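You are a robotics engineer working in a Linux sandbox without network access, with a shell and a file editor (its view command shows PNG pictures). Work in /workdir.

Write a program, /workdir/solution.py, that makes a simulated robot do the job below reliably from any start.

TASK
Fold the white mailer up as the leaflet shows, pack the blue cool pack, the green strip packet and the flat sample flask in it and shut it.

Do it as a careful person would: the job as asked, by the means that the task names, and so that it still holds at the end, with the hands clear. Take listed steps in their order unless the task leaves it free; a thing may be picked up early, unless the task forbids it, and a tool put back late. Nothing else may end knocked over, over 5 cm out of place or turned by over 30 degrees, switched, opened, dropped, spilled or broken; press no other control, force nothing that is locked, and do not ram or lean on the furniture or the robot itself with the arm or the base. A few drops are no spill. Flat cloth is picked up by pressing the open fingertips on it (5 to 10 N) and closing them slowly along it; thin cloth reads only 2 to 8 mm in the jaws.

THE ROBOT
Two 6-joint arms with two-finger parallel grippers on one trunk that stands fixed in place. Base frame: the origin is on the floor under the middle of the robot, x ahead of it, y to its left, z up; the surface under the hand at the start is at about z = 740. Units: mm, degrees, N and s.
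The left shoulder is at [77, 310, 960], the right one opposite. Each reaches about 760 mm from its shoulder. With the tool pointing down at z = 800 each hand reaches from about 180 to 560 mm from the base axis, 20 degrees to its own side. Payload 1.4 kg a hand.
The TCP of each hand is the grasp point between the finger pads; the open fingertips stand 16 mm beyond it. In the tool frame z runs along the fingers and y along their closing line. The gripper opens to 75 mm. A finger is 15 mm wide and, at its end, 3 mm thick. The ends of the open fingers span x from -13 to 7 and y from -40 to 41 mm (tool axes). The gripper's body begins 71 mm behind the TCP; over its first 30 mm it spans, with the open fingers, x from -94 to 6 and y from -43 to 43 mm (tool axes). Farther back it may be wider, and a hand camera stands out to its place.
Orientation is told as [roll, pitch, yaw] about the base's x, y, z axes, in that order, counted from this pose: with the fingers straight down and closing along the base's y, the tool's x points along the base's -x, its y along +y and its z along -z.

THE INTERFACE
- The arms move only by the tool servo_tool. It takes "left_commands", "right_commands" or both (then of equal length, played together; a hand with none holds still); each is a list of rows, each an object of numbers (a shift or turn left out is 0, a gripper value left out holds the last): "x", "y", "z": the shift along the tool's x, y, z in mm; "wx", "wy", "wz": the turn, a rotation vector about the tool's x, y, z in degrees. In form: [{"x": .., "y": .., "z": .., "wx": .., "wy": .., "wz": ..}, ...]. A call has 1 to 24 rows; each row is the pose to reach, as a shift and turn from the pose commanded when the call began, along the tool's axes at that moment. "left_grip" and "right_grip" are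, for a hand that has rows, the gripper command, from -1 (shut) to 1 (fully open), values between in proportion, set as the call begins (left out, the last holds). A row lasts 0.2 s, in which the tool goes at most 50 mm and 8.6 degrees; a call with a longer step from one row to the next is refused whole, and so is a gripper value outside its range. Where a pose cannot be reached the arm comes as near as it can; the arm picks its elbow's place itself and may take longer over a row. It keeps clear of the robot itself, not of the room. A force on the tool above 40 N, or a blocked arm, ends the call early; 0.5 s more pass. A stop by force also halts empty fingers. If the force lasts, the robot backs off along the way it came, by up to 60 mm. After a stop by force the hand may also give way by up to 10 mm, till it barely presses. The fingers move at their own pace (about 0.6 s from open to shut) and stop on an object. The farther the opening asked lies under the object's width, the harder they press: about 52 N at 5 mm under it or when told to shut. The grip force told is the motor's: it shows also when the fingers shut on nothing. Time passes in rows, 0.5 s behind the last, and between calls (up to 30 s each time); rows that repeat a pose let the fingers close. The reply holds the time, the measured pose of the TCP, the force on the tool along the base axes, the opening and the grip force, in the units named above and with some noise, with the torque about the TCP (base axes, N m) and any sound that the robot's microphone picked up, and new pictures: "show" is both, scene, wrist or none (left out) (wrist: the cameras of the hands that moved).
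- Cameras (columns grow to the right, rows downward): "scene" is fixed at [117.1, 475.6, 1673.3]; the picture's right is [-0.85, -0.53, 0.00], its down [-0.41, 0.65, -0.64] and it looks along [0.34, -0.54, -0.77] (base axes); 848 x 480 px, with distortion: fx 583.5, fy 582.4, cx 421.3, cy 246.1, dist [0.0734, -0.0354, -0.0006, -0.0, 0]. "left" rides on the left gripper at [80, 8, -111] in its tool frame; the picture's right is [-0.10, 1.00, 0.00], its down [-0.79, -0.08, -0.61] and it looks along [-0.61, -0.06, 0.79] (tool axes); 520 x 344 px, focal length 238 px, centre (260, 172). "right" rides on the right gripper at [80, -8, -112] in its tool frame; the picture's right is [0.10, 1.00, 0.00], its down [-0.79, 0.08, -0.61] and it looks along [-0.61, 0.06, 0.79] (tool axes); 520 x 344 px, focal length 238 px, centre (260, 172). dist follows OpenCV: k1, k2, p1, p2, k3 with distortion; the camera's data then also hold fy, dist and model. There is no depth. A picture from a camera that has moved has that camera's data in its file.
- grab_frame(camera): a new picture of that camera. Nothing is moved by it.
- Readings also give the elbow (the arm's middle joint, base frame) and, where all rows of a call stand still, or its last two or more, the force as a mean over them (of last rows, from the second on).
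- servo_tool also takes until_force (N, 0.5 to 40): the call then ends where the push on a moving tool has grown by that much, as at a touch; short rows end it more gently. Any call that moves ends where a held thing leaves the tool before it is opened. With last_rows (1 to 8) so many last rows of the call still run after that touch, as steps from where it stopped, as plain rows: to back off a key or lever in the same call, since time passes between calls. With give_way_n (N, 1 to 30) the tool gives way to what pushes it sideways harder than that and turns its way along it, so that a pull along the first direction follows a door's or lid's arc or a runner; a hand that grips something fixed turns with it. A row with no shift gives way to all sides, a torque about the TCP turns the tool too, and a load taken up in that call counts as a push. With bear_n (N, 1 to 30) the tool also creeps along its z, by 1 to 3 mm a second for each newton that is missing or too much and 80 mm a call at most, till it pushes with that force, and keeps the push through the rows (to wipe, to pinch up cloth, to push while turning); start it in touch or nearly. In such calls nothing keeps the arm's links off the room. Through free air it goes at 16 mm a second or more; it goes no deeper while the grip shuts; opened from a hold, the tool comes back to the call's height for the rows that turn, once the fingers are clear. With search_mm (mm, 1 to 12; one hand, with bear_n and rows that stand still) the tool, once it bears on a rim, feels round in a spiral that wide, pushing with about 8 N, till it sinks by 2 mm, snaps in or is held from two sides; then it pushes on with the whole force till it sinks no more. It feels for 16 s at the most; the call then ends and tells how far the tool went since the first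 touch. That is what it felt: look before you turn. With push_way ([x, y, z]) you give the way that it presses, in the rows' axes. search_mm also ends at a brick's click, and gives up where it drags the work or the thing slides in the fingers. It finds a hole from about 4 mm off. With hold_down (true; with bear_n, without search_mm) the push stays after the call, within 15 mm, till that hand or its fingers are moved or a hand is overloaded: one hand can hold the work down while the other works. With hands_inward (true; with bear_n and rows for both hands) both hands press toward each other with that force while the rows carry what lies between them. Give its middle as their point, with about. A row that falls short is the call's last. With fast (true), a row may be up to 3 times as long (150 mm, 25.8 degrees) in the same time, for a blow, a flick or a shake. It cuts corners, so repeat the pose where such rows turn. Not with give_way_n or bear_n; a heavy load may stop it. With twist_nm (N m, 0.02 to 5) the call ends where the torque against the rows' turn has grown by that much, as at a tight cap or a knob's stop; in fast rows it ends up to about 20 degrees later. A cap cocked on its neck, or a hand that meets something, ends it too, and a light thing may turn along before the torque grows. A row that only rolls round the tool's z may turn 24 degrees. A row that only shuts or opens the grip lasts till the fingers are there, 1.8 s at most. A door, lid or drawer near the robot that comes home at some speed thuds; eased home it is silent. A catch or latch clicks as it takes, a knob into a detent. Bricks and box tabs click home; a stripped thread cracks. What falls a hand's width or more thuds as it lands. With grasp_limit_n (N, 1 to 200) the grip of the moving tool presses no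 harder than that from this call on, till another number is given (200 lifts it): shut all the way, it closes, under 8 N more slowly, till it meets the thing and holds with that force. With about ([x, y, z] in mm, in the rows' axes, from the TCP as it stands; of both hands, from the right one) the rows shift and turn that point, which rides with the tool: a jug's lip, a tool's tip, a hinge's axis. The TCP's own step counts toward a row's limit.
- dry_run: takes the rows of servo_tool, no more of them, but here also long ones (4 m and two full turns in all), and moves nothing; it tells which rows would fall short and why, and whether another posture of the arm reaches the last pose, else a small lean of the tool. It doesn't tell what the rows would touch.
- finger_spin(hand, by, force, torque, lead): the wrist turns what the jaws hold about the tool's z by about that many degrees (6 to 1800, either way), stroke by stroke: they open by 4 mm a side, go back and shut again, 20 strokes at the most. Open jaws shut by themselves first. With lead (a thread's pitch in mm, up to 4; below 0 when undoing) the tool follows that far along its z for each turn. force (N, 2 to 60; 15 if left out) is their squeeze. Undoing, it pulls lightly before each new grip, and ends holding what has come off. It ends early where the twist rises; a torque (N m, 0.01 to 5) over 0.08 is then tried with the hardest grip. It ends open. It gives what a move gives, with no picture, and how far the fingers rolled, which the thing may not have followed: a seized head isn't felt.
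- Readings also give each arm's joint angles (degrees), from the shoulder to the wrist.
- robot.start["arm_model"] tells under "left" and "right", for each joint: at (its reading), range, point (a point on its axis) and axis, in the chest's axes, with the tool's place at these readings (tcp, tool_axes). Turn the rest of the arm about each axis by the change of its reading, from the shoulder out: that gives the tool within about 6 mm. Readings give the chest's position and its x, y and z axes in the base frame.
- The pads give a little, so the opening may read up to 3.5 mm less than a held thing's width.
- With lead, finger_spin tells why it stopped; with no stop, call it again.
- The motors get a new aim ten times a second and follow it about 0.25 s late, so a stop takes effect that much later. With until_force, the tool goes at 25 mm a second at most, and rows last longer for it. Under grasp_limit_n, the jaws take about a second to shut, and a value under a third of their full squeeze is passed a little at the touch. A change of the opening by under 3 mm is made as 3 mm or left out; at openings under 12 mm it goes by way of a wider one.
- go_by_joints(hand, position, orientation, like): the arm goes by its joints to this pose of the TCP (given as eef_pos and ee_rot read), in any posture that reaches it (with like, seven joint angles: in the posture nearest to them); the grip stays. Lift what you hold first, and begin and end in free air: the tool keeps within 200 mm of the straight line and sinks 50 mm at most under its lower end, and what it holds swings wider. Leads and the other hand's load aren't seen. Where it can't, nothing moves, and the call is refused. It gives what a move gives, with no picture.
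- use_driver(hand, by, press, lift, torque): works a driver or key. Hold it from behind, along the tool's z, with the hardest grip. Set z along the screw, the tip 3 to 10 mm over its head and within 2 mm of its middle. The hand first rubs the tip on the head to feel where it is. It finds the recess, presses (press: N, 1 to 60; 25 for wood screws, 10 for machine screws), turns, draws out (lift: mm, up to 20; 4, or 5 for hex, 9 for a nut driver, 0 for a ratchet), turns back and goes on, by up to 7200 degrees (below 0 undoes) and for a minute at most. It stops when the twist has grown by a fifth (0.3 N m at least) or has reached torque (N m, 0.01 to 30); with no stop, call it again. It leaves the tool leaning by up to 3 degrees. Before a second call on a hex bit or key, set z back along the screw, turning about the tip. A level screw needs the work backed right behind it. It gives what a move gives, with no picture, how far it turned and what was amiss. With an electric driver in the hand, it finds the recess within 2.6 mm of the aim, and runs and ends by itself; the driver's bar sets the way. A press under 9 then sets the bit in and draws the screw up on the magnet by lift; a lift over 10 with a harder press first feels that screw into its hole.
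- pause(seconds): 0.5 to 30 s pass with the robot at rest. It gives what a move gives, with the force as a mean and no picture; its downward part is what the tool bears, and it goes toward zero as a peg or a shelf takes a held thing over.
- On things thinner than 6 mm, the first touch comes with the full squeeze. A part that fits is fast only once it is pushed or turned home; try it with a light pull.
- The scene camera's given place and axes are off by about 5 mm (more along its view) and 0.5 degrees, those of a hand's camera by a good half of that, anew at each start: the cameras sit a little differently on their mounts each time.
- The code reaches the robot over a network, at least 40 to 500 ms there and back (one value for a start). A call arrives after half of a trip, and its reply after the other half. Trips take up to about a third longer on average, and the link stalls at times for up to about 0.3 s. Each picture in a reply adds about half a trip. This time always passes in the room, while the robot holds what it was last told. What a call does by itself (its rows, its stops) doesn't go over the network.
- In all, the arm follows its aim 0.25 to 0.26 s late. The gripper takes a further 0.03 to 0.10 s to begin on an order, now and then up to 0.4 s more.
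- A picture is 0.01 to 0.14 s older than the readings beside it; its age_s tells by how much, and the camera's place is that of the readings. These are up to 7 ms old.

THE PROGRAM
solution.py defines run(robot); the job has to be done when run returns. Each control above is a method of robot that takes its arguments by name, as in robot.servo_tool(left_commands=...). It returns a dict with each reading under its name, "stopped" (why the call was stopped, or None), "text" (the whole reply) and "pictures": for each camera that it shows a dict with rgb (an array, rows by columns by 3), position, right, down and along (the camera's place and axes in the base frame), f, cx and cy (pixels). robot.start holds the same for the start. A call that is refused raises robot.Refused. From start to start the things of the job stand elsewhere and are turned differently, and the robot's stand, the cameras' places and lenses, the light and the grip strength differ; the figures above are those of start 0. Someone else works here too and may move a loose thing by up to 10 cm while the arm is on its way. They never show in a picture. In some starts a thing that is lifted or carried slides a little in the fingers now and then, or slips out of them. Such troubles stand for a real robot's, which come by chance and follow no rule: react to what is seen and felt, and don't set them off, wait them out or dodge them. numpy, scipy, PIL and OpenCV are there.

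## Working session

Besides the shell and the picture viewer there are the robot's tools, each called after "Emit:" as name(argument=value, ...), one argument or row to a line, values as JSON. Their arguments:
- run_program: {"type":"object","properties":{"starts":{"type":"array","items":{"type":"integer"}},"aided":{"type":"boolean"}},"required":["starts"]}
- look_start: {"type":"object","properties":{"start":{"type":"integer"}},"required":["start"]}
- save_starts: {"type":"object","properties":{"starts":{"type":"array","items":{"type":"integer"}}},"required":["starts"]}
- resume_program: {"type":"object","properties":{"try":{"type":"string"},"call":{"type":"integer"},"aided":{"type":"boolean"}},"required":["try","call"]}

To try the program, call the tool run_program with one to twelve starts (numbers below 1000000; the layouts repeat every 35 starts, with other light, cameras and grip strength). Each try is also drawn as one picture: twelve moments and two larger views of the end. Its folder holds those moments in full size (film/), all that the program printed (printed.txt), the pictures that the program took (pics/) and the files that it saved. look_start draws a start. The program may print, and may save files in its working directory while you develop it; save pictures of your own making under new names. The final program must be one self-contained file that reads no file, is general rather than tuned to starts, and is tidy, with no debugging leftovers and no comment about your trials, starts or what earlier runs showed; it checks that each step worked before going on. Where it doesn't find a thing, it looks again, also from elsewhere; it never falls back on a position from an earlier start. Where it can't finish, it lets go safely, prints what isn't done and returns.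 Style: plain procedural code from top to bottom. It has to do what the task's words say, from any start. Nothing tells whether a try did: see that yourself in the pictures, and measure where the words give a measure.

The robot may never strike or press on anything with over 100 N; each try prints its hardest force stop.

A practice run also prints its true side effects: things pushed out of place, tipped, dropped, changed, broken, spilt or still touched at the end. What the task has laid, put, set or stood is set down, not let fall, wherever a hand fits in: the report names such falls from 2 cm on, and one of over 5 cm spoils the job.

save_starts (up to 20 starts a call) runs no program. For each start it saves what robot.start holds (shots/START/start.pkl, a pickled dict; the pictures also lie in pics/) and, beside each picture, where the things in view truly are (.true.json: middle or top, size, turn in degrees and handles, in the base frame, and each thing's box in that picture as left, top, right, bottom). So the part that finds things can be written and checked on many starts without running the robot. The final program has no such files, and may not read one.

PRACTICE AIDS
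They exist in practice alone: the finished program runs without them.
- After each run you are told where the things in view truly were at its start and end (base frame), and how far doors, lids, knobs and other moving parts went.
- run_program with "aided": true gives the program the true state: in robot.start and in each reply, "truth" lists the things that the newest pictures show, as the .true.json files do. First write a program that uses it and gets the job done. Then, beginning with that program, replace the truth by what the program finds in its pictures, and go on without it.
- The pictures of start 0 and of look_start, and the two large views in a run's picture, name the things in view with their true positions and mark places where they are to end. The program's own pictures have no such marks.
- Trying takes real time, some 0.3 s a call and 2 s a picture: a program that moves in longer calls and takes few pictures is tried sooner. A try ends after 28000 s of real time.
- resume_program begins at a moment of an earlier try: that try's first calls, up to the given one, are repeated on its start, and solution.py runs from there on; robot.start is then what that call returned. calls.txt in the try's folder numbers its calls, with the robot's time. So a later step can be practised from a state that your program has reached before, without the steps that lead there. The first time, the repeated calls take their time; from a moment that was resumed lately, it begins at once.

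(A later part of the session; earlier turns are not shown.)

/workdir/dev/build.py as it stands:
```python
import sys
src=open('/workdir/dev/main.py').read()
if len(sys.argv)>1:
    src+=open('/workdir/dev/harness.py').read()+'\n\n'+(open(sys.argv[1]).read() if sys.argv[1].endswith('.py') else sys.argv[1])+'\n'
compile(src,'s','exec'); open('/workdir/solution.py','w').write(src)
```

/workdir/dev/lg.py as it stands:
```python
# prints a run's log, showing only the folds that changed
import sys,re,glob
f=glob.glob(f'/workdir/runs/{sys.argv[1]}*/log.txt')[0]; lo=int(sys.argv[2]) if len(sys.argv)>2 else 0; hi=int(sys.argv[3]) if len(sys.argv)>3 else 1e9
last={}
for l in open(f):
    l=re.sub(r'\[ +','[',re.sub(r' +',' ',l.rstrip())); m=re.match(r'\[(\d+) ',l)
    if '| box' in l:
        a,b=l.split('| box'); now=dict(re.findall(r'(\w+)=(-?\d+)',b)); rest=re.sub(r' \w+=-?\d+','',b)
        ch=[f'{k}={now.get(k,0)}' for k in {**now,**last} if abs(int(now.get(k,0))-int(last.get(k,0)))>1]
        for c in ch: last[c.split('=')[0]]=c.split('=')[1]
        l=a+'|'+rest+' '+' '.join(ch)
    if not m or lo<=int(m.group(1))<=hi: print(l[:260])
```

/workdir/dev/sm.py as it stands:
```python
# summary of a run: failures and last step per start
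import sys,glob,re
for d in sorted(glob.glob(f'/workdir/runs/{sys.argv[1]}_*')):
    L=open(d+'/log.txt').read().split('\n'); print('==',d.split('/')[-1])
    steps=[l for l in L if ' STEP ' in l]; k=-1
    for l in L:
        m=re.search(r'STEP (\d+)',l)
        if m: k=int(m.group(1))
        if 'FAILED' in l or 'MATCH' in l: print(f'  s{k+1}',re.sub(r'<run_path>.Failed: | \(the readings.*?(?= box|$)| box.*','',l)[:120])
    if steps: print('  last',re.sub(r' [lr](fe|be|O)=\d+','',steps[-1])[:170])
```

```bash
cd /workdir/dev && python lg.py 068_start39 441 475 | cut -c1-170; python sm.py 068; python tk.py 068 | sed 's/  */ /g'
```

```text
[442 556s] L aim[-333 49 190] tip[-335 52 190] f[1 -1 0] w75 | 385 0 -66 F=89 B=90 lfe=90 lbe=90 lO=90 lT=81 lI=98 rfe=90 rbe=90 rO=90 rT=85 rI=94
[443 556s] FIT R 0.95 201 dbox [0 0 0] err [-5 -4 0] dtcp [0 0 0] lid=2/-1.4
[444 558s] R aim[156 -23 88] tip[161 -25 88] f[-1 0 0] w75 | 385 0 -66 
[445 558s] SPOT flask False 0.52 [430.4 -167.9 -54. ] true ([442.0, -174.0, 761.0], -60.0)
[446 560s] R aim[241 -161 230] tip[247 -161 226] f[-1 0 2] w75 | 385 0 -66 
[447 560s] SPOT flask True 0.71 [429.5 -167.4 -54. ] true ([442.0, -174.0, 761.0], -60.0)
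[448 565s] R aim[175 -47 122] tip[178 -47 120] f[-1 0 1] w0 | 385 0 -66 flask@[411 -194 750 -60 180] 
[449 568s] R aim[162 -55 88] tip[165 -57 84] f[-1 0 1] w75 | 385 0 -66 
[450 568s] SPOT flask True 0.87 [394.9 -190.3 -62. ] true ([411.0, -194.0, 750.0], -60.0)
[451 569s] R aim[176 -62 4] tip[180 -61 4] f[-1 0 0] w75 | 385 0 -66 
[452 572s] R aim[176 -62 4] tip[180 -63 2] f[-1 0 1] w42 g15 | 385 0 -66 
[453 577s] R aim[0 11 48] tip[3 11 48] f[0 0 0] w42 g13 | 385 0 -66 flask@[394 4 794 115 163] 
[454 578s] R aim[0 11 48] tip[2 13 49] f[0 0 0] w51 | 385 0 -66 flask@[396 5 787 115 180] 
[455 581s] R aim[112 -80 231] tip[117 -82 229] f[-1 0 0] w51 | 385 0 -66 
[456 581s] FIT R 0.96 191 dbox [3 -1 0] err [-3 -5 0] dtcp [0 0 0] lid=2/-1.4
[457 581s] STEP 19 pack the flask ok real 1701s box 385 0 -66 F=89 B=90 lfe=90 lbe=90 lO=90 lT=81 lI=98 rfe=90 rbe=90 rO=90 rT=85 rI=94
[458 583s] L aim[-151 33 236] tip[-150 37 235] f[0 -1 1] w75 | 385 0 -66 
[459 583s] FIT L 0.84 273 dbox [-8 -1 0] err [-11 -6 -1] dtcp [0 0 0] lid=-0/-1.4
[460 585s] L aim[-50 59 147] tip[-47 62 150] f[-1 0 0] w60 | 385 0 -66 
[461 586s] L aim[-50 59 147] tip[-46 63 149] f[-1 -1 1] w2 | 384 0 -67 
[462 588s] L aim[-50 54 147] tip[-51 58 149] f[0 0 0] w2 | 391 8 -89 pack@[395 6 752 -89 0] packet@[390 14 769 -89 0] flask@[402 8 787 92 180] 
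[463 588s] L aim[-50 54 147] tip[-51 58 148] f[0 -1 -3] w2 | 392 8 -90 
[464 588s] FIT R 0.93 121 dbox [9 4 -1] err [-3 -4 -1] dtcp [0 0 0] lid=4/0.4
[465 589s] L aim[-47 54 147] tip[-50 51 146] f[1 -1 -10] w2 | 391 9 -90 
[466 592s] R aim[123 110 125] tip[125 112 126] f[0 0 0] w60 | 390 9 -91 
[467 592s] R aim[130 93 125] tip[131 93 119] f[0 0 1] w60 | 390 9 -91 
[468 594s] R aim[129 70 125] tip[131 79 126] f[0 -1 1] w60 | 389 10 -92 pack@[393 8 752 -92 0] packet@[387 16 769 -91 0] flask@[399 10 787 90 180] rW=8
[469 594s] R aim[111 52 125] tip[119 57 127] f[-3 -1 0] w60 | 388 11 -92 rW=39
[470 595s] R aim[89 49 125] tip[93 57 129] f[-4 0 0] w60 | 388 11 -92 rW=80
[471 596s] R aim[71 52 125] tip[76 64 127] f[-4 0 -1] w60 | 388 10 -92 rW=135
[472 599s] R aim[56 54 128] tip[67 50 125] f[-2 1 -1] w5 | 389 10 -91 tilt2 rW=172
[473 600s] R aim[56 54 128] tip[64 54 126] f[-2 0 -1] w60 | 390 10 -91 tilt1 rW=134
[474 602s] R aim[144 -24 231] tip[149 -20 232] f[-1 -1 0] w60 | 390 10 -91 rW=96
[475 602s] STEP 20 fold the right wing ok real 1802s box 390 10 -91 F=89 B=90 lfe=90 lbe=90 lO=90 lT=81 lI=98 rfe=90 rbe=90 rO=90 rT=85 rI=94 rW=96
== 068_start39
  last [535 711s] STEP 23 press the lid shut ok real 2191s box 393 11 -86 F=89 B=91 Lid=91 Tk=88 lT=82 lI=98 lW=94 rT=85 rI=94 rW=95
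start39 w49:12/97(10/100) w44:14/112(13/114) w44:66/118 w52:86/93 w52:91/88
 
```

```bash
cd /workdir/dev && cp main.py main_069.py && python build.py "LAST=99"
```

```text
(no output)
```

Emit:
run_program(
  starts=[43,44,45,46,47,48,51,52,53,56,63,66],
  aided=true,
)

```text
start 43: the program ran to its end; ended at 660 s after 466 calls; force stops 1, the hardest at 40 N; side effects: none; picture: runs/069_start43/film.png
truly, at the start (base frame, mm): white mailer middle [343.0, 58.0, 741.0], turned -116.0 degrees; blue cool pack middle [480.0, 454.0, 748.0], turned -20.0 degrees; white mailer inside top [346.0, 56.0, 743.0], turned -116.0 degrees; green strip packet middle [303.0, 295.0, 748.0], turned -115.0 degrees; flat sample flask middle [331.0, -315.0, 750.0], turned -95.0 degrees; white mailer right outer wall middle [285.0, -59.0, 741.0], turned to -0.0 degrees (shut 90.0, open 0.0); white mailer left front ear middle [320.0, 202.0, 741.0], turned to -0.0 degrees (shut 90.0, open 0.0); white mailer right wall top middle [270.0, -90.0, 741.0], turned to 0.0 degrees (shut 90.0, open 0.0); white mailer right front ear middle [215.0, -11.0, 741.0], turned to -0.0 degrees (shut 90.0, open 0.0); white mailer right inner wall middle [254.0, -121.0, 741.0], turned to 0.0 degrees (shut 90.0, open 0.0); white mailer left outer wall middle [400.0, 174.0, 741.0], turned to -0.0 degrees (shut 90.0, open 0.0); white mailer left wall top middle [416.0, 206.0, 741.0], turned to 0.0 degrees (shut 90.0, open 0.0); white mailer right back ear middle [365.0, -86.0, 741.0], turned to 0.0 degrees (shut 90.0, open 0.0); white mailer left inner wall middle [431.0, 236.0, 741.0], turned to 0.0 degrees (shut 90.0, open 0.0); white mailer front wall middle [266.0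, 96.0, 741.0], turned to 0.0 degrees (shut 90.0, open 0.0); white mailer back wall middle [419.0, 20.0, 741.0], turned to -0.0 degrees (shut 90.0, open 0.0)
truly, at the end (base frame, mm): white mailer left wall top middle [391.0, 109.0, 805.0], turned to 83.6 degrees (shut 90.0, open 0.0); white mailer right wall top middle [401.0, -81.0, 805.0], turned to 84.4 degrees (shut 90.0, open 0.0); white mailer left lid wing middle [393.0, 99.0, 779.0], turned to 95.2 degrees (shut 90.0, open 0.0); white mailer right lid wing middle [402.0, -71.0, 779.0], turned to 94.1 degrees (shut 90.0, open 0.0); white mailer left outer wall middle [391.0, 112.0, 773.0], turned to 89.6 degrees (shut 90.0, open 0.0); white mailer left inner wall middle [392.0, 105.0, 774.0], turned to 95.7 degrees (shut 90.0, open 0.0); white mailer right outer wall middle [402.0, -85.0, 773.0], turned to 89.6 degrees (shut 90.0, open 0.0); white mailer right inner wall middle [401.0, -77.0, 774.0], turned to 94.9 degrees (shut 90.0, open 0.0); white mailer lid middle [397.0, 14.0, 802.0], turned to 91.4 degrees (shut 90.0, open 0.0); white mailer front wall middle [342.0, 11.0, 773.0], turned to 89.3 degrees (shut 90.0, open 0.0); white mailer tuck flap middle [345.0, 11.0, 772.0], turned to 88.2 degrees (shut 90.0, open 0.0); white mailer back wall middle [450.0, 17.0, 773.0], turned to 91.1 degrees (shut 90.0, open 0.0)
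truly, parts that move: white mailer right outer wall turns from 90 (shut) to 0 (open) degrees: -0 at the start, -0 to 90.5 on the way, 89.6 at the end; white mailer left front ear turns from 90 (shut) to 0 (open) degrees: -0 at the start, -21.3 to 172 on the way, 89.5 at the end; white mailer right wall top turns from 90 (shut) to 0 (open) degrees: 0 at the start, -0.2 to 98.2 on the way, 84.4 at the end; white mailer right front ear turns from 90 (shut) to 0 (open) degrees: -0 at the start, -21.3 to 172 on the way, 89.5 at the end; white mailer right inner wall turns from 90 (shut) to 0 (open) degrees: 0 at the start, 0 to 109.8 on the way, 94.9 at the end; white mailer left outer wall turns from 90 (shut) to 0 (open) degrees: -0 at the start, -0 to 91.1 on the way, 89.6 at the end; white mailer left wall top turns from 90 (shut) to 0 (open) degrees: 0 at the start, -0.1 to 95.7 on the way, 83.6 at the end; white mailer right back ear turns from 90 (shut) to 0 (open) degrees: 0 at the start, -1.1 to 172 on the way, 89.5 at the end
Could not roll the left side wall: stopped in row 5 (left hand): the force on the tool passed its limit at 40 N (the readings are from after the stop); the commanded pose is now the measured one

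start 44: the program ran to its end; ended at 748 s after 465 calls; force stops 0; side effects: none; picture: runs/069_start44/film.png
truly, at the start (base frame, mm): white mailer middle [402.0, 105.0, 741.0], turned -114.0 degrees; blue cool pack middle [536.0, 377.0, 748.0], turned -99.0 degrees; white mailer inside top [406.0, 104.0, 743.0], turned -114.0 degrees; green strip packet middle [647.0, 204.0, 748.0], turned -1.0 degrees; flat sample flask middle [475.0, -175.0, 750.0], turned -46.0 degrees; white mailer right inner wall middle [323.0, -77.0, 741.0], turned to 0.0 degrees (shut 90.0, open 0.0); white mailer right wall top middle [336.0, -46.0, 741.0], turned to 0.0 degrees (shut 90.0, open 0.0); white mailer right front ear middle [278.0, 30.0, 741.0], turned to -0.0 degrees (shut 90.0, open 0.0); white mailer right outer wall middle [350.0, -14.0, 741.0], turned to -0.0 degrees (shut 90.0, open 0.0); white mailer left front ear middle [372.0, 248.0, 741.0], turned to -0.0 degrees (shut 90.0, open 0.0); white mailer front wall middle [324.0, 139.0, 741.0], turned to 0.0 degrees (shut 90.0, open 0.0); white mailer right back ear middle [432.0, -37.0, 741.0], turned to 0.0 degrees (shut 90.0, open 0.0); white mailer left outer wall middle [454.0, 225.0, 741.0], turned to -0.0 degrees (shut 90.0, open 0.0); white mailer left wall top middle [468.0, 257.0, 741.0], turned to 0.0 degrees (shut 90.0, open 0.0); white mailer left inner wall middle [482.0, 288.0, 741.0], turned to 0.0 degrees (shut 90.0, open 0.0); white mailer left back ear middle [527.0, 181.0, 741.0], turned to 0.0 degrees (shut 90.0, open 0.0)
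truly, at the end (base frame, mm): white mailer left wall top middle [409.0, 82.0, 805.0], turned to 84.8 degrees (shut 90.0, open 0.0); white mailer right wall top middle [401.0, -108.0, 805.0], turned to 84.7 degrees (shut 90.0, open 0.0); white mailer left lid wing middle [410.0, 72.0, 779.0], turned to 94.4 degrees (shut 90.0, open 0.0); white mailer right lid wing middle [403.0, -98.0, 779.0], turned to 94.4 degrees (shut 90.0, open 0.0); white mailer left outer wall middle [409.0, 86.0, 773.0], turned to 89.6 degrees (shut 90.0, open 0.0); white mailer right outer wall middle [401.0, -111.0, 773.0], turned to 89.6 degrees (shut 90.0, open 0.0); white mailer left inner wall middle [409.0, 79.0, 774.0], turned to 94.6 degrees (shut 90.0, open 0.0); white mailer right inner wall middle [402.0, -104.0, 774.0], turned to 94.6 degrees (shut 90.0, open 0.0); white mailer lid middle [406.0, -13.0, 802.0], turned to 91.4 degrees (shut 90.0, open 0.0); white mailer front wall middle [351.0, -11.0, 773.0], turned to 89.2 degrees (shut 90.0, open 0.0); white mailer tuck flap middle [354.0, -11.0, 772.0], turned to 88.2 degrees (shut 90.0, open 0.0); white mailer back wall middle [459.0, -15.0, 773.0], turned to 91.2 degrees (shut 90.0, open 0.0)
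truly, parts that move: white mailer right inner wall turns from 90 (shut) to 0 (open) degrees: 0 at the start, 0 to 110.4 on the way, 94.6 at the end; white mailer right wall top turns from 90 (shut) to 0 (open) degrees: 0 at the start, -0.1 to 98.8 on the way, 84.7 at the end; white mailer right front ear turns from 90 (shut) to 0 (open) degrees: -0 at the start, -20.4 to 172 on the way, 89.5 at the end; white mailer right outer wall turns from 90 (shut) to 0 (open) degrees: -0 at the start, -0 to 90.4 on the way, 89.6 at the end; white mailer left front ear turns from 90 (shut) to 0 (open) degrees: -0 at the start, -20.4 to 172 on the way, 89.5 at the end; white mailer front wall turns from 90 (shut) to 0 (open) degrees: 0 at the start, 0 to 145.3 on the way, 89.2 at the end; white mailer right back ear turns from 90 (shut) to 0 (open) degrees: 0 at the start, -1.1 to 172 on the way, 89.5 at the end; white mailer left outer wall turns from 90 (shut) to 0 (open) degrees: -0 at the start, -0 to 91.7 on the way, 89.6 at the end
Could not lay the cool pack aside: row 1 is out of reach
Could not roll the right side wall: the side wall's tabs did not click home

start 45: the program ran to its end; ended at 803 s after 449 calls; force stops 0; side effects: none; picture: runs/069_start45/film.png
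truly, at the start (base frame, mm): white mailer middle [430.0, -51.0, 741.0], turned -118.0 degrees; blue cool pack middle [491.0, 363.0, 748.0], turned 0.0 degrees; white mailer inside top [434.0, -53.0, 743.0], turned -118.0 degrees; green strip packet middle [652.0, 174.0, 748.0], turned -30.0 degrees; flat sample flask middle [389.0, -328.0, 750.0], turned -170.0 degrees; white mailer right wall top middle [352.0, -196.0, 741.0], turned to 0.0 degrees (shut 90.0, open 0.0); white mailer right outer wall middle [369.0, -165.0, 741.0], turned to -0.0 degrees (shut 90.0, open 0.0); white mailer right inner wall middle [336.0, -226.0, 741.0], turned to 0.0 degrees (shut 90.0, open 0.0); white mailer right front ear middle [300.0, -116.0, 741.0], turned to -0.0 degrees (shut 90.0, open 0.0); white mailer right back ear middle [448.0, -195.0, 741.0], turned to 0.0 degrees (shut 90.0, open 0.0); white mailer left front ear middle [412.0, 94.0, 741.0], turned to -0.0 degrees (shut 90.0, open 0.0); white mailer front wall middle [355.0, -11.0, 741.0], turned to 0.0 degrees (shut 90.0, open 0.0); white mailer back wall middle [506.0, -91.0, 741.0], turned to -0.0 degrees (shut 90.0, open 0.0); white mailer right lid wing middle [528.0, -228.0, 741.0], turned to 0.0 degrees (shut 90.0, open 0.0); white mailer left outer wall middle [491.0, 64.0, 741.0], turned to -0.0 degrees (shut 90.0, open 0.0); white mailer lid middle [580.0, -131.0, 741.0], turned to -0.0 degrees (shut 90.0, open 0.0)
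truly, at the end (base frame, mm): white mailer left wall top middle [372.0, 110.0, 805.0], turned to 86.1 degrees (shut 90.0, open 0.0); white mailer right wall top middle [384.0, -80.0, 805.0], turned to 85.6 degrees (shut 90.0, open 0.0); white mailer left lid wing middle [373.0, 100.0, 779.0], turned to 94.5 degrees (shut 90.0, open 0.0); white mailer right lid wing middle [384.0, -70.0, 779.0], turned to 94.9 degrees (shut 90.0, open 0.0); white mailer right outer wall middle [384.0, -83.0, 773.0], turned to 89.6 degrees (shut 90.0, open 0.0); white mailer right inner wall middle [383.0, -76.0, 774.0], turned to 93.7 degrees (shut 90.0, open 0.0); white mailer left outer wall middle [371.0, 113.0, 773.0], turned to 89.6 degrees (shut 90.0, open 0.0); white mailer left inner wall middle [372.0, 106.0, 774.0], turned to 93.3 degrees (shut 90.0, open 0.0); white mailer lid middle [378.0, 15.0, 802.0], turned to 91.4 degrees (shut 90.0, open 0.0); white mailer front wall middle [323.0, 11.0, 773.0], turned to 89.2 degrees (shut 90.0, open 0.0); white mailer tuck flap middle [326.0, 12.0, 772.0], turned to 88.2 degrees (shut 90.0, open 0.0); white mailer back wall middle [431.0, 18.0, 773.0], turned to 91.2 degrees (shut 90.0, open 0.0)
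truly, parts that move: white mailer right wall top turns from 90 (shut) to 0 (open) degrees: 0 at the start, -0.1 to 98 on the way, 85.6 at the end; white mailer right outer wall turns from 90 (shut) to 0 (open) degrees: -0 at the start, -0 to 90.5 on the way, 89.6 at the end; white mailer right inner wall turns from 90 (shut) to 0 (open) degrees: 0 at the start, 0 to 109.6 on the way, 93.7 at the end; white mailer right front ear turns from 90 (shut) to 0 (open) degrees: -0 at the start, -22.7 to 172 on the way, 89.5 at the end; white mailer right back ear turns from 90 (shut) to 0 (open) degrees: 0 at the start, -1 to 172 on the way, 89.5 at the end; white mailer left front ear turns from 90 (shut) to 0 (open) degrees: -0 at the start, -22.7 to 172 on the way, 89.5 at the end; white mailer front wall turns from 90 (shut) to 0 (open) degrees: 0 at the start, 0 to 146.2 on the way, 89.2 at the end; white mailer back wall turns from 90 (shut) to 0 (open) degrees: -0 at the start, -0.2 to 140.9 on the way, 91.2 at the end

start 46: the program ran to its end; ended at 667 s after 429 calls; force stops 0; side effects: none; picture: runs/069_start46/film.png
truly, at the start (base frame, mm): white mailer middle [504.0, -131.0, 741.0], turned -35.0 degrees; blue cool pack middle [454.0, 190.0, 748.0], turned 109.0 degrees; white mailer inside top [507.0, -128.0, 743.0], turned -35.0 degrees; green strip packet middle [575.0, 226.0, 748.0], turned 23.0 degrees; flat sample flask middle [396.0, -358.0, 750.0], turned -68.0 degrees; white mailer left front ear middle [359.0, -133.0, 741.0], turned to -0.0 degrees (shut 90.0, open 0.0); white mailer front wall middle [456.0, -201.0, 741.0], turned to 0.0 degrees (shut 90.0, open 0.0); white mailer left outer wall middle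 [397.0, -57.0, 741.0], turned to -0.0 degrees (shut 90.0, open 0.0); white mailer left wall top middle [369.0, -38.0, 741.0], turned to -0.0 degrees (shut 90.0, open 0.0); white mailer left inner wall middle [341.0, -18.0, 741.0], turned to 0.0 degrees (shut 90.0, open 0.0); white mailer right front ear middle [554.0, -268.0, 741.0], turned to -0.0 degrees (shut 90.0, open 0.0); white mailer left back ear middle [454.0, 5.0, 741.0], turned to 0.0 degrees (shut 90.0, open 0.0); white mailer back wall middle [553.0, -61.0, 741.0], turned to -0.0 degrees (shut 90.0, open 0.0); white mailer right outer wall middle [611.0, -205.0, 741.0], turned to -0.0 degrees (shut 90.0, open 0.0); white mailer right wall top middle [640.0, -225.0, 741.0], turned to 0.0 degrees (shut 90.0, open 0.0); white mailer right back ear middle [650.0, -129.0, 741.0], turned to 0.0 degrees (shut 90.0, open 0.0)
truly, at the end (base frame, mm): white mailer left wall top middle [386.0, 87.0, 804.0], turned to 90.5 degrees (shut 90.0, open 0.0); white mailer right wall top middle [386.0, -104.0, 805.0], turned to 84.5 degrees (shut 90.0, open 0.0); white mailer left lid wing middle [388.0, 77.0, 779.0], turned to 94.2 degrees (shut 90.0, open 0.0); white mailer right lid wing middle [387.0, -94.0, 779.0], turned to 94.1 degrees (shut 90.0, open 0.0); white mailer left outer wall middle [386.0, 90.0, 773.0], turned to 89.6 degrees (shut 90.0, open 0.0); white mailer left inner wall middle [386.0, 83.0, 773.0], turned to 88.8 degrees (shut 90.0, open 0.0); white mailer right outer wall middle [386.0, -107.0, 773.0], turned to 89.6 degrees (shut 90.0, open 0.0); white mailer right inner wall middle [386.0, -100.0, 774.0], turned to 94.8 degrees (shut 90.0, open 0.0); white mailer lid middle [386.0, -9.0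, 802.0], turned to 91.3 degrees (shut 90.0, open 0.0); white mailer front wall middle [332.0, -9.0, 773.0], turned to 89.2 degrees (shut 90.0, open 0.0); white mailer tuck flap middle [335.0, -9.0, 772.0], turned to 88.2 degrees (shut 90.0, open 0.0); white mailer back wall middle [440.0, -9.0, 773.0], turned to 91.2 degrees (shut 90.0, open 0.0)
truly, parts that move: white mailer left front ear turns from 90 (shut) to 0 (open) degrees: -0 at the start, -20.3 to 172 on the way, 89.5 at the end; white mailer front wall turns from 90 (shut) to 0 (open) degrees: 0 at the start, 0 to 145.3 on the way, 89.2 at the end; white mailer left outer wall turns from 90 (shut) to 0 (open) degrees: -0 at the start, -0 to 90.9 on the way, 89.6 at the end; white mailer left wall top turns from 90 (shut) to 0 (open) degrees: -0 at the start, -0 to 97.9 on the way, 90.5 at the end; white mailer left inner wall turns from 90 (shut) to 0 (open) degrees: 0 at the start, 0 to 110.7 on the way, 88.8 at the end; white mailer right front ear turns from 90 (shut) to 0 (open) degrees: -0 at the start, -20.3 to 172 on the way, 89.5 at the end; white mailer left back ear turns from 90 (shut) to 0 (open) degrees: 0 at the start, -11 to 171.4 on the way, 89.5 at the end; white mailer back wall turns from 90 (shut) to 0 (open) degrees: -0 at the start, -0.3 to 141.4 on the way, 91.2 at the end

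start 47: the program ran to its end; ended at 800 s after 444 calls; force stops 1, the hardest at 40 N; side effects: none; picture: runs/069_start47/film.png
truly, at the start (base frame, mm): white mailer middle [353.0, -3.0, 741.0], turned -74.0 degrees; blue cool pack middle [326.0, 355.0, 748.0], turned -172.0 degrees; white mailer inside top [357.0, -2.0, 743.0], turned -74.0 degrees; green strip packet middle [515.0, 226.0, 748.0], turned -27.0 degrees; flat sample flask middle [291.0, -235.0, 750.0], turned -113.0 degrees; white mailer right front ear middle [305.0, -140.0, 741.0], turned to -0.0 degrees (shut 90.0, open 0.0); white mailer left inner wall middle [298.0, 189.0, 741.0], turned to 0.0 degrees (shut 90.0, open 0.0); white mailer left wall top middle [308.0, 156.0, 741.0], turned to 0.0 degrees (shut 90.0, open 0.0); white mailer right outer wall middle [389.0, -128.0, 741.0], turned to -0.0 degrees (shut 90.0, open 0.0); white mailer front wall middle [271.0, -26.0, 741.0], turned to 0.0 degrees (shut 90.0, open 0.0); white mailer right wall top middle [398.0, -161.0, 741.0], turned to 0.0 degrees (shut 90.0, open 0.0); white mailer left outer wall middle [317.0, 122.0, 741.0], turned to -0.0 degrees (shut 90.0, open 0.0); white mailer left back ear middle [401.0, 134.0, 741.0], turned to 0.0 degrees (shut 90.0, open 0.0); white mailer right inner wall middle [408.0, -194.0, 741.0], turned to 0.0 degrees (shut 90.0, open 0.0); white mailer right back ear middle [467.0, -94.0, 741.0], turned to 0.0 degrees (shut 90.0, open 0.0); white mailer left front ear middle [240.0, 88.0, 741.0], turned to -0.0 degrees (shut 90.0, open 0.0)
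truly, at the end (base frame, mm): white mailer left wall top middle [379.0, 89.0, 805.0], turned to 84.2 degrees (shut 90.0, open 0.0); white mailer right wall top middle [386.0, -101.0, 805.0], turned to 85.8 degrees (shut 90.0, open 0.0); white mailer left lid wing middle [381.0, 79.0, 779.0], turned to 94.5 degrees (shut 90.0, open 0.0); white mailer left outer wall middle [379.0, 93.0, 773.0], turned to 89.6 degrees (shut 90.0, open 0.0); white mailer left inner wall middle [379.0, 86.0, 774.0], turned to 95.1 degrees (shut 90.0, open 0.0); white mailer right lid wing middle [387.0, -91.0, 779.0], turned to 95.1 degrees (shut 90.0, open 0.0); white mailer right outer wall middle [387.0, -104.0, 773.0], turned to 89.6 degrees (shut 90.0, open 0.0); white mailer right inner wall middle [386.0, -97.0, 774.0], turned to 93.5 degrees (shut 90.0, open 0.0); white mailer lid middle [383.0, -6.0, 802.0], turned to 91.4 degrees (shut 90.0, open 0.0); white mailer front wall middle [328.0, -8.0, 773.0], turned to 89.2 degrees (shut 90.0, open 0.0); white mailer tuck flap middle [332.0, -8.0, 772.0], turned to 88.2 degrees (shut 90.0, open 0.0); white mailer back wall middle [436.0, -4.0, 773.0], turned to 91.2 degrees (shut 90.0, open 0.0); leaflet middle [758.0, -29.0, 873.0], turned -97.0 degrees
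truly, parts that move: white mailer right front ear turns from 90 (shut) to 0 (open) degrees: -0 at the start, -21.4 to 172 on the way, 89.5 at the end; white mailer left inner wall turns from 90 (shut) to 0 (open) degrees: 0 at the start, 0 to 109.5 on the way, 95.1 at the end; white mailer left wall top turns from 90 (shut) to 0 (open) degrees: 0 at the start, 0 to 92.5 on the way, 84.2 at the end; white mailer right outer wall turns from 90 (shut) to 0 (open) degrees: -0 at the start, -0 to 90.5 on the way, 89.6 at the end; white mailer front wall turns from 90 (shut) to 0 (open) degrees: 0 at the start, 0 to 145.7 on the way, 89.2 at the end; white mailer right wall top turns from 90 (shut) to 0 (open) degrees: 0 at the start, -0.1 to 98.6 on the way, 85.8 at the end; white mailer left outer wall turns from 90 (shut) to 0 (open) degrees: -0 at the start, -0 to 91.5 on the way, 89.6 at the end; white mailer left back ear turns from 90 (shut) to 0 (open) degrees: 0 at the start, -9.3 to 172 on the way, 89.5 at the end
Could not roll the right side wall: stopped in row 5 (right hand): the force on the tool passed its limit at 40 N (the readings are from after the stop); the commanded pose is now the measured one

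start 48: the program ran to its end; ended at 705 s after 438 calls; force stops 0; side effects: none; picture: runs/069_start48/film.png
truly, at the start (base frame, mm): white mailer middle [416.0, 67.0, 741.0], turned -119.0 degrees; blue cool pack middle [559.0, 408.0, 748.0], turned 104.0 degrees; white mailer inside top [419.0, 65.0, 743.0], turned -119.0 degrees; green strip packet middle [389.0, 290.0, 748.0], turned -141.0 degrees; flat sample flask middle [624.0, -252.0, 750.0], turned -162.0 degrees; white mailer left front ear middle [400.0, 212.0, 741.0], turned to -0.0 degrees (shut 90.0, open 0.0); white mailer right front ear middle [284.0, 4.0, 741.0], turned to -0.0 degrees (shut 90.0, open 0.0); white mailer right wall top middle [335.0, -77.0, 741.0], turned to 0.0 degrees (shut 90.0, open 0.0); white mailer right inner wall middle [319.0, -107.0, 741.0], turned to 0.0 degrees (shut 90.0, open 0.0); white mailer right outer wall middle [352.0, -46.0, 741.0], turned to -0.0 degrees (shut 90.0, open 0.0); white mailer front wall middle [341.0, 109.0, 741.0], turned to 0.0 degrees (shut 90.0, open 0.0); white mailer left outer wall middle [479.0, 181.0, 741.0], turned to -0.0 degrees (shut 90.0, open 0.0); white mailer left wall top middle [496.0, 211.0, 741.0], turned to 0.0 degrees (shut 90.0, open 0.0); white mailer left inner wall middle [513.0, 241.0, 741.0], turned to 0.0 degrees (shut 90.0, open 0.0); white mailer right back ear middle [431.0, -77.0, 741.0], turned to 0.0 degrees (shut 90.0, open 0.0); white mailer left back ear middle [547.0, 130.0, 741.0], turned to 0.0 degrees (shut 90.0, open 0.0)
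truly, at the end (base frame, mm): white mailer left wall top middle [384.0, 112.0, 804.0], turned to 92.8 degrees (shut 90.0, open 0.0); white mailer right wall top middle [398.0, -78.0, 805.0], turned to 84.5 degrees (shut 90.0, open 0.0); white mailer left lid wing middle [386.0, 102.0, 779.0], turned to 94.7 degrees (shut 90.0, open 0.0); white mailer left outer wall middle [384.0, 115.0, 773.0], turned to 89.6 degrees (shut 90.0, open 0.0); white mailer left inner wall middle [384.0, 108.0, 773.0], turned to 86.6 degrees (shut 90.0, open 0.0); white mailer right lid wing middle [398.0, -68.0, 779.0], turned to 94.2 degrees (shut 90.0, open 0.0); white mailer right outer wall middle [398.0, -81.0, 773.0], turned to 89.6 degrees (shut 90.0, open 0.0); white mailer right inner wall middle [398.0, -74.0, 774.0], turned to 94.8 degrees (shut 90.0, open 0.0); white mailer lid middle [391.0, 17.0, 802.0], turned to 91.3 degrees (shut 90.0, open 0.0); white mailer front wall middle [337.0, 13.0, 773.0], turned to 89.2 degrees (shut 90.0, open 0.0); white mailer tuck flap middle [340.0, 13.0, 772.0], turned to 88.2 degrees (shut 90.0, open 0.0); white mailer back wall middle [444.0, 21.0, 773.0], turned to 91.2 degrees (shut 90.0, open 0.0)
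truly, parts that move: white mailer left front ear turns from 90 (shut) to 0 (open) degrees: -0 at the start, -22.3 to 172 on the way, 89.5 at the end; white mailer right front ear turns from 90 (shut) to 0 (open) degrees: -0 at the start, -22.3 to 172 on the way, 89.5 at the end; white mailer right wall top turns from 90 (shut) to 0 (open) degrees: 0 at the start, 0 to 98.7 on the way, 84.5 at the end; white mailer right inner wall turns from 90 (shut) to 0 (open) degrees: 0 at the start, 0 to 110.2 on the way, 94.8 at the end; white mailer right outer wall turns from 90 (shut) to 0 (open) degrees: -0 at the start, -0 to 90.5 on the way, 89.6 at the end; white mailer front wall turns from 90 (shut) to 0 (open) degrees: 0 at the start, 0 to 146.1 on the way, 89.2 at the end; white mailer left outer wall turns from 90 (shut) to 0 (open) degrees: -0 at the start, -0 to 91 on the way, 89.6 at the end; white mailer left wall top turns from 90 (shut) to 0 (open) degrees: 0 at the start, -0.2 to 97.9 on the way, 92.8 at the end
Could not lay the cool pack aside: stopped in row 5 (left hand): the held thing left the tool; the commanded pose is now the measured one

start 51: the program ran to its end; ended at 622 s after 432 calls; force stops 0; side effects: none; picture: runs/069_start51/film.png
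truly, at the start (base frame, mm): white mailer middle [430.0, 62.0, 741.0], turned -73.0 degrees; blue cool pack middle [517.0, 318.0, 748.0], turned 86.0 degrees; white mailer inside top [434.0, 63.0, 743.0], turned -73.0 degrees; green strip packet middle [663.0, 276.0, 748.0], turned -154.0 degrees; flat sample flask middle [429.0, -237.0, 750.0], turned 130.0 degrees; white mailer left wall top middle [381.0, 219.0, 741.0], turned to 0.0 degrees (shut 90.0, open 0.0); white mailer left outer wall middle [391.0, 186.0, 741.0], turned to -0.0 degrees (shut 90.0, open 0.0); white mailer left front ear middle [315.0, 150.0, 741.0], turned to -0.0 degrees (shut 90.0, open 0.0); white mailer left inner wall middle [371.0, 252.0, 741.0], turned to 0.0 degrees (shut 90.0, open 0.0); white mailer right front ear middle [386.0, -77.0, 741.0], turned to -0.0 degrees (shut 90.0, open 0.0); white mailer front wall middle [349.0, 36.0, 741.0], turned to 0.0 degrees (shut 90.0, open 0.0); white mailer left back ear middle [475.0, 200.0, 741.0], turned to 0.0 degrees (shut 90.0, open 0.0); white mailer back wall middle [512.0, 88.0, 741.0], turned to -0.0 degrees (shut 90.0, open 0.0); white mailer right outer wall middle [470.0, -62.0, 741.0], turned to -0.0 degrees (shut 90.0, open 0.0); white mailer right wall top middle [480.0, -95.0, 741.0], turned to 0.0 degrees (shut 90.0, open 0.0); white mailer left lid wing middle [559.0, 218.0, 741.0], turned to 0.0 degrees (shut 90.0, open 0.0)
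truly, at the end (base frame, mm): white mailer left wall top middle [392.0, 109.0, 805.0], turned to 83.9 degrees (shut 90.0, open 0.0); white mailer right wall top middle [403.0, -82.0, 805.0], turned to 85.0 degrees (shut 90.0, open 0.0); white mailer left lid wing middle [394.0, 99.0, 779.0], turned to 94.6 degrees (shut 90.0, open 0.0); white mailer left outer wall middle [392.0, 112.0, 773.0], turned to 89.6 degrees (shut 90.0, open 0.0); white mailer left inner wall middle [393.0, 105.0, 774.0], turned to 95.4 degrees (shut 90.0, open 0.0); white mailer right lid wing middle [403.0, -72.0, 779.0], turned to 94.3 degrees (shut 90.0, open 0.0); white mailer right outer wall middle [403.0, -85.0, 773.0], turned to 89.6 degrees (shut 90.0, open 0.0); white mailer right inner wall middle [403.0, -78.0, 774.0], turned to 94.4 degrees (shut 90.0, open 0.0); white mailer lid middle [398.0, 13.0, 802.0], turned to 91.3 degrees (shut 90.0, open 0.0); white mailer front wall middle [343.0, 10.0, 773.0], turned to 89.2 degrees (shut 90.0, open 0.0); white mailer tuck flap middle [346.0, 11.0, 772.0], turned to 88.2 degrees (shut 90.0, open 0.0); white mailer back wall middle [451.0, 16.0, 773.0], turned to 91.2 degrees (shut 90.0, open 0.0)
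truly, parts that move: white mailer left wall top turns from 90 (shut) to 0 (open) degrees: 0 at the start, -0.1 to 95.8 on the way, 83.9 at the end; white mailer left outer wall turns from 90 (shut) to 0 (open) degrees: -0 at the start, -0 to 91.3 on the way, 89.6 at the end; white mailer left front ear turns from 90 (shut) to 0 (open) degrees: -0 at the start, -20.7 to 172 on the way, 89.5 at the end; white mailer left inner wall turns from 90 (shut) to 0 (open) degrees: 0 at the start, 0 to 110.1 on the way, 95.4 at the end; white mailer right front ear turns from 90 (shut) to 0 (open) degrees: -0 at the start, -20.7 to 172 on the way, 89.5 at the end; white mailer front wall turns from 90 (shut) to 0 (open) degrees: 0 at the start, 0 to 145.5 on the way, 89.2 at the end; white mailer left back ear turns from 90 (shut) to 0 (open) degrees: 0 at the start, -10.1 to 170.1 on the way, 89.5 at the end; white mailer back wall turns from 90 (shut) to 0 (open) degrees: -0 at the start, -0.3 to 141 on the way, 91.2 at the end

start 52: the program ran to its end; ended at 622 s after 410 calls; force stops 0; side effects: none; picture: runs/069_start52/film.png
truly, at the start (base frame, mm): white mailer middle [425.0, 38.0, 741.0], turned -82.0 degrees; blue cool pack middle [463.0, 330.0, 748.0], turned -112.0 degrees; white mailer inside top [429.0, 38.0, 743.0], turned -82.0 degrees; green strip packet middle [657.0, 262.0, 748.0], turned -84.0 degrees; flat sample flask middle [520.0, -272.0, 750.0], turned -148.0 degrees; white mailer left wall top middle [401.0, 201.0, 741.0], turned to 0.0 degrees (shut 90.0, open 0.0); white mailer left front ear middle [325.0, 143.0, 741.0], turned to -0.0 degrees (shut 90.0, open 0.0); white mailer left inner wall middle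 [396.0, 235.0, 741.0], turned to 0.0 degrees (shut 90.0, open 0.0); white mailer left outer wall middle [406.0, 166.0, 741.0], turned to -0.0 degrees (shut 90.0, open 0.0); white mailer left back ear middle [491.0, 167.0, 741.0], turned to 0.0 degrees (shut 90.0, open 0.0); white mailer right front ear middle [359.0, -92.0, 741.0], turned to -0.0 degrees (shut 90.0, open 0.0); white mailer front wall middle [341.0, 25.0, 741.0], turned to 0.0 degrees (shut 90.0, open 0.0); white mailer back wall middle [510.0, 50.0, 741.0], turned to -0.0 degrees (shut 90.0, open 0.0); white mailer right outer wall middle [444.0, -91.0, 741.0], turned to -0.0 degrees (shut 90.0, open 0.0); white mailer left lid wing middle [577.0, 171.0, 741.0], turned to 0.0 degrees (shut 90.0, open 0.0); white mailer right wall top middle [449.0, -126.0, 741.0], turned to 0.0 degrees (shut 90.0, open 0.0)
truly, at the end (base frame, mm): white mailer left wall top middle [398.0, 97.0, 804.0], turned to 91.7 degrees (shut 90.0, open 0.0); white mailer right wall top middle [401.0, -93.0, 805.0], turned to 82.6 degrees (shut 90.0, open 0.0); white mailer left lid wing middle [399.0, 88.0, 779.0], turned to 94.0 degrees (shut 90.0, open 0.0); white mailer left outer wall middle [398.0, 101.0, 773.0], turned to 89.6 degrees (shut 90.0, open 0.0); white mailer left inner wall middle [398.0, 94.0, 773.0], turned to 87.6 degrees (shut 90.0, open 0.0); white mailer lid middle [400.0, 2.0, 802.0], turned to 91.4 degrees (shut 90.0, open 0.0); white mailer right lid wing middle [402.0, -82.0, 779.0], turned to 96.3 degrees (shut 90.0, open 0.0); white mailer right outer wall middle [401.0, -96.0, 773.0], turned to 89.6 degrees (shut 90.0, open 0.0); white mailer right inner wall middle [401.0, -89.0, 774.0],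 turned to 96.7 degrees (shut 90.0, open 0.0); white mailer front wall middle [345.0, 1.0, 773.0], turned to 89.3 degrees (shut 90.0, open 0.0); white mailer tuck flap middle [348.0, 1.0, 772.0], turned to 88.2 degrees (shut 90.0, open 0.0); white mailer back wall middle [453.0, 3.0, 773.0], turned to 91.1 degrees (shut 90.0, open 0.0)
truly, parts that move: white mailer left wall top turns from 90 (shut) to 0 (open) degrees: 0 at the start, -0.1 to 97.4 on the way, 91.7 at the end; white mailer left front ear turns from 90 (shut) to 0 (open) degrees: -0 at the start, -21.4 to 172 on the way, 89.5 at the end; white mailer left inner wall turns from 90 (shut) to 0 (open) degrees: 0 at the start, 0 to 114.1 on the way, 87.6 at the end; white mailer left outer wall turns from 90 (shut) to 0 (open) degrees: -0 at the start, -0 to 91.2 on the way, 89.6 at the end; white mailer left back ear turns from 90 (shut) to 0 (open) degrees: 0 at the start, -8.8 to 171.8 on the way, 89.9 at the end; white mailer right front ear turns from 90 (shut) to 0 (open) degrees: -0 at the start, -21.4 to 172 on the way, 89.5 at the end; white mailer front wall turns from 90 (shut) to 0 (open) degrees: 0 at the start, 0 to 145.7 on the way, 89.3 at the end; white mailer back wall turns from 90 (shut) to 0 (open) degrees: -0 at the start, -0.3 to 140.4 on the way, 91.1 at the end

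start 53: the program ran to its end; ended at 662 s after 470 calls; force stops 0; side effects: none; picture: runs/069_start53/film.png
truly, at the start (base frame, mm): white mailer middle [434.0, 48.0, 741.0], turned -110.0 degrees; blue cool pack middle [429.0, 306.0, 748.0], turned -122.0 degrees; white mailer inside top [438.0, 47.0, 743.0], turned -110.0 degrees; green strip packet middle [690.0, 268.0, 748.0], turned -68.0 degrees; flat sample flask middle [636.0, -213.0, 750.0], turned -96.0 degrees; white mailer right front ear middle [314.0, -35.0, 741.0], turned to -0.0 degrees (shut 90.0, open 0.0); white mailer left front ear middle [395.0, 189.0, 741.0], turned to -0.0 degrees (shut 90.0, open 0.0); white mailer right wall top middle [377.0, -107.0, 741.0], turned to 0.0 degrees (shut 90.0, open 0.0); white mailer right outer wall middle [389.0, -74.0, 741.0], turned to -0.0 degrees (shut 90.0, open 0.0); white mailer right inner wall middle [366.0, -139.0, 741.0], turned to 0.0 degrees (shut 90.0, open 0.0); white mailer front wall middle [354.0, 77.0, 741.0], turned to 0.0 degrees (shut 90.0, open 0.0); white mailer left outer wall middle [478.0, 170.0, 741.0], turned to -0.0 degrees (shut 90.0, open 0.0); white mailer left wall top middle [490.0, 203.0, 741.0], turned to 0.0 degrees (shut 90.0, open 0.0); white mailer left inner wall middle [502.0, 235.0, 741.0], turned to 0.0 degrees (shut 90.0, open 0.0); white mailer right back ear middle [472.0, -92.0, 741.0], turned to 0.0 degrees (shut 90.0, open 0.0); white mailer left back ear middle [554.0, 131.0, 741.0], turned to 0.0 degrees (shut 90.0, open 0.0)
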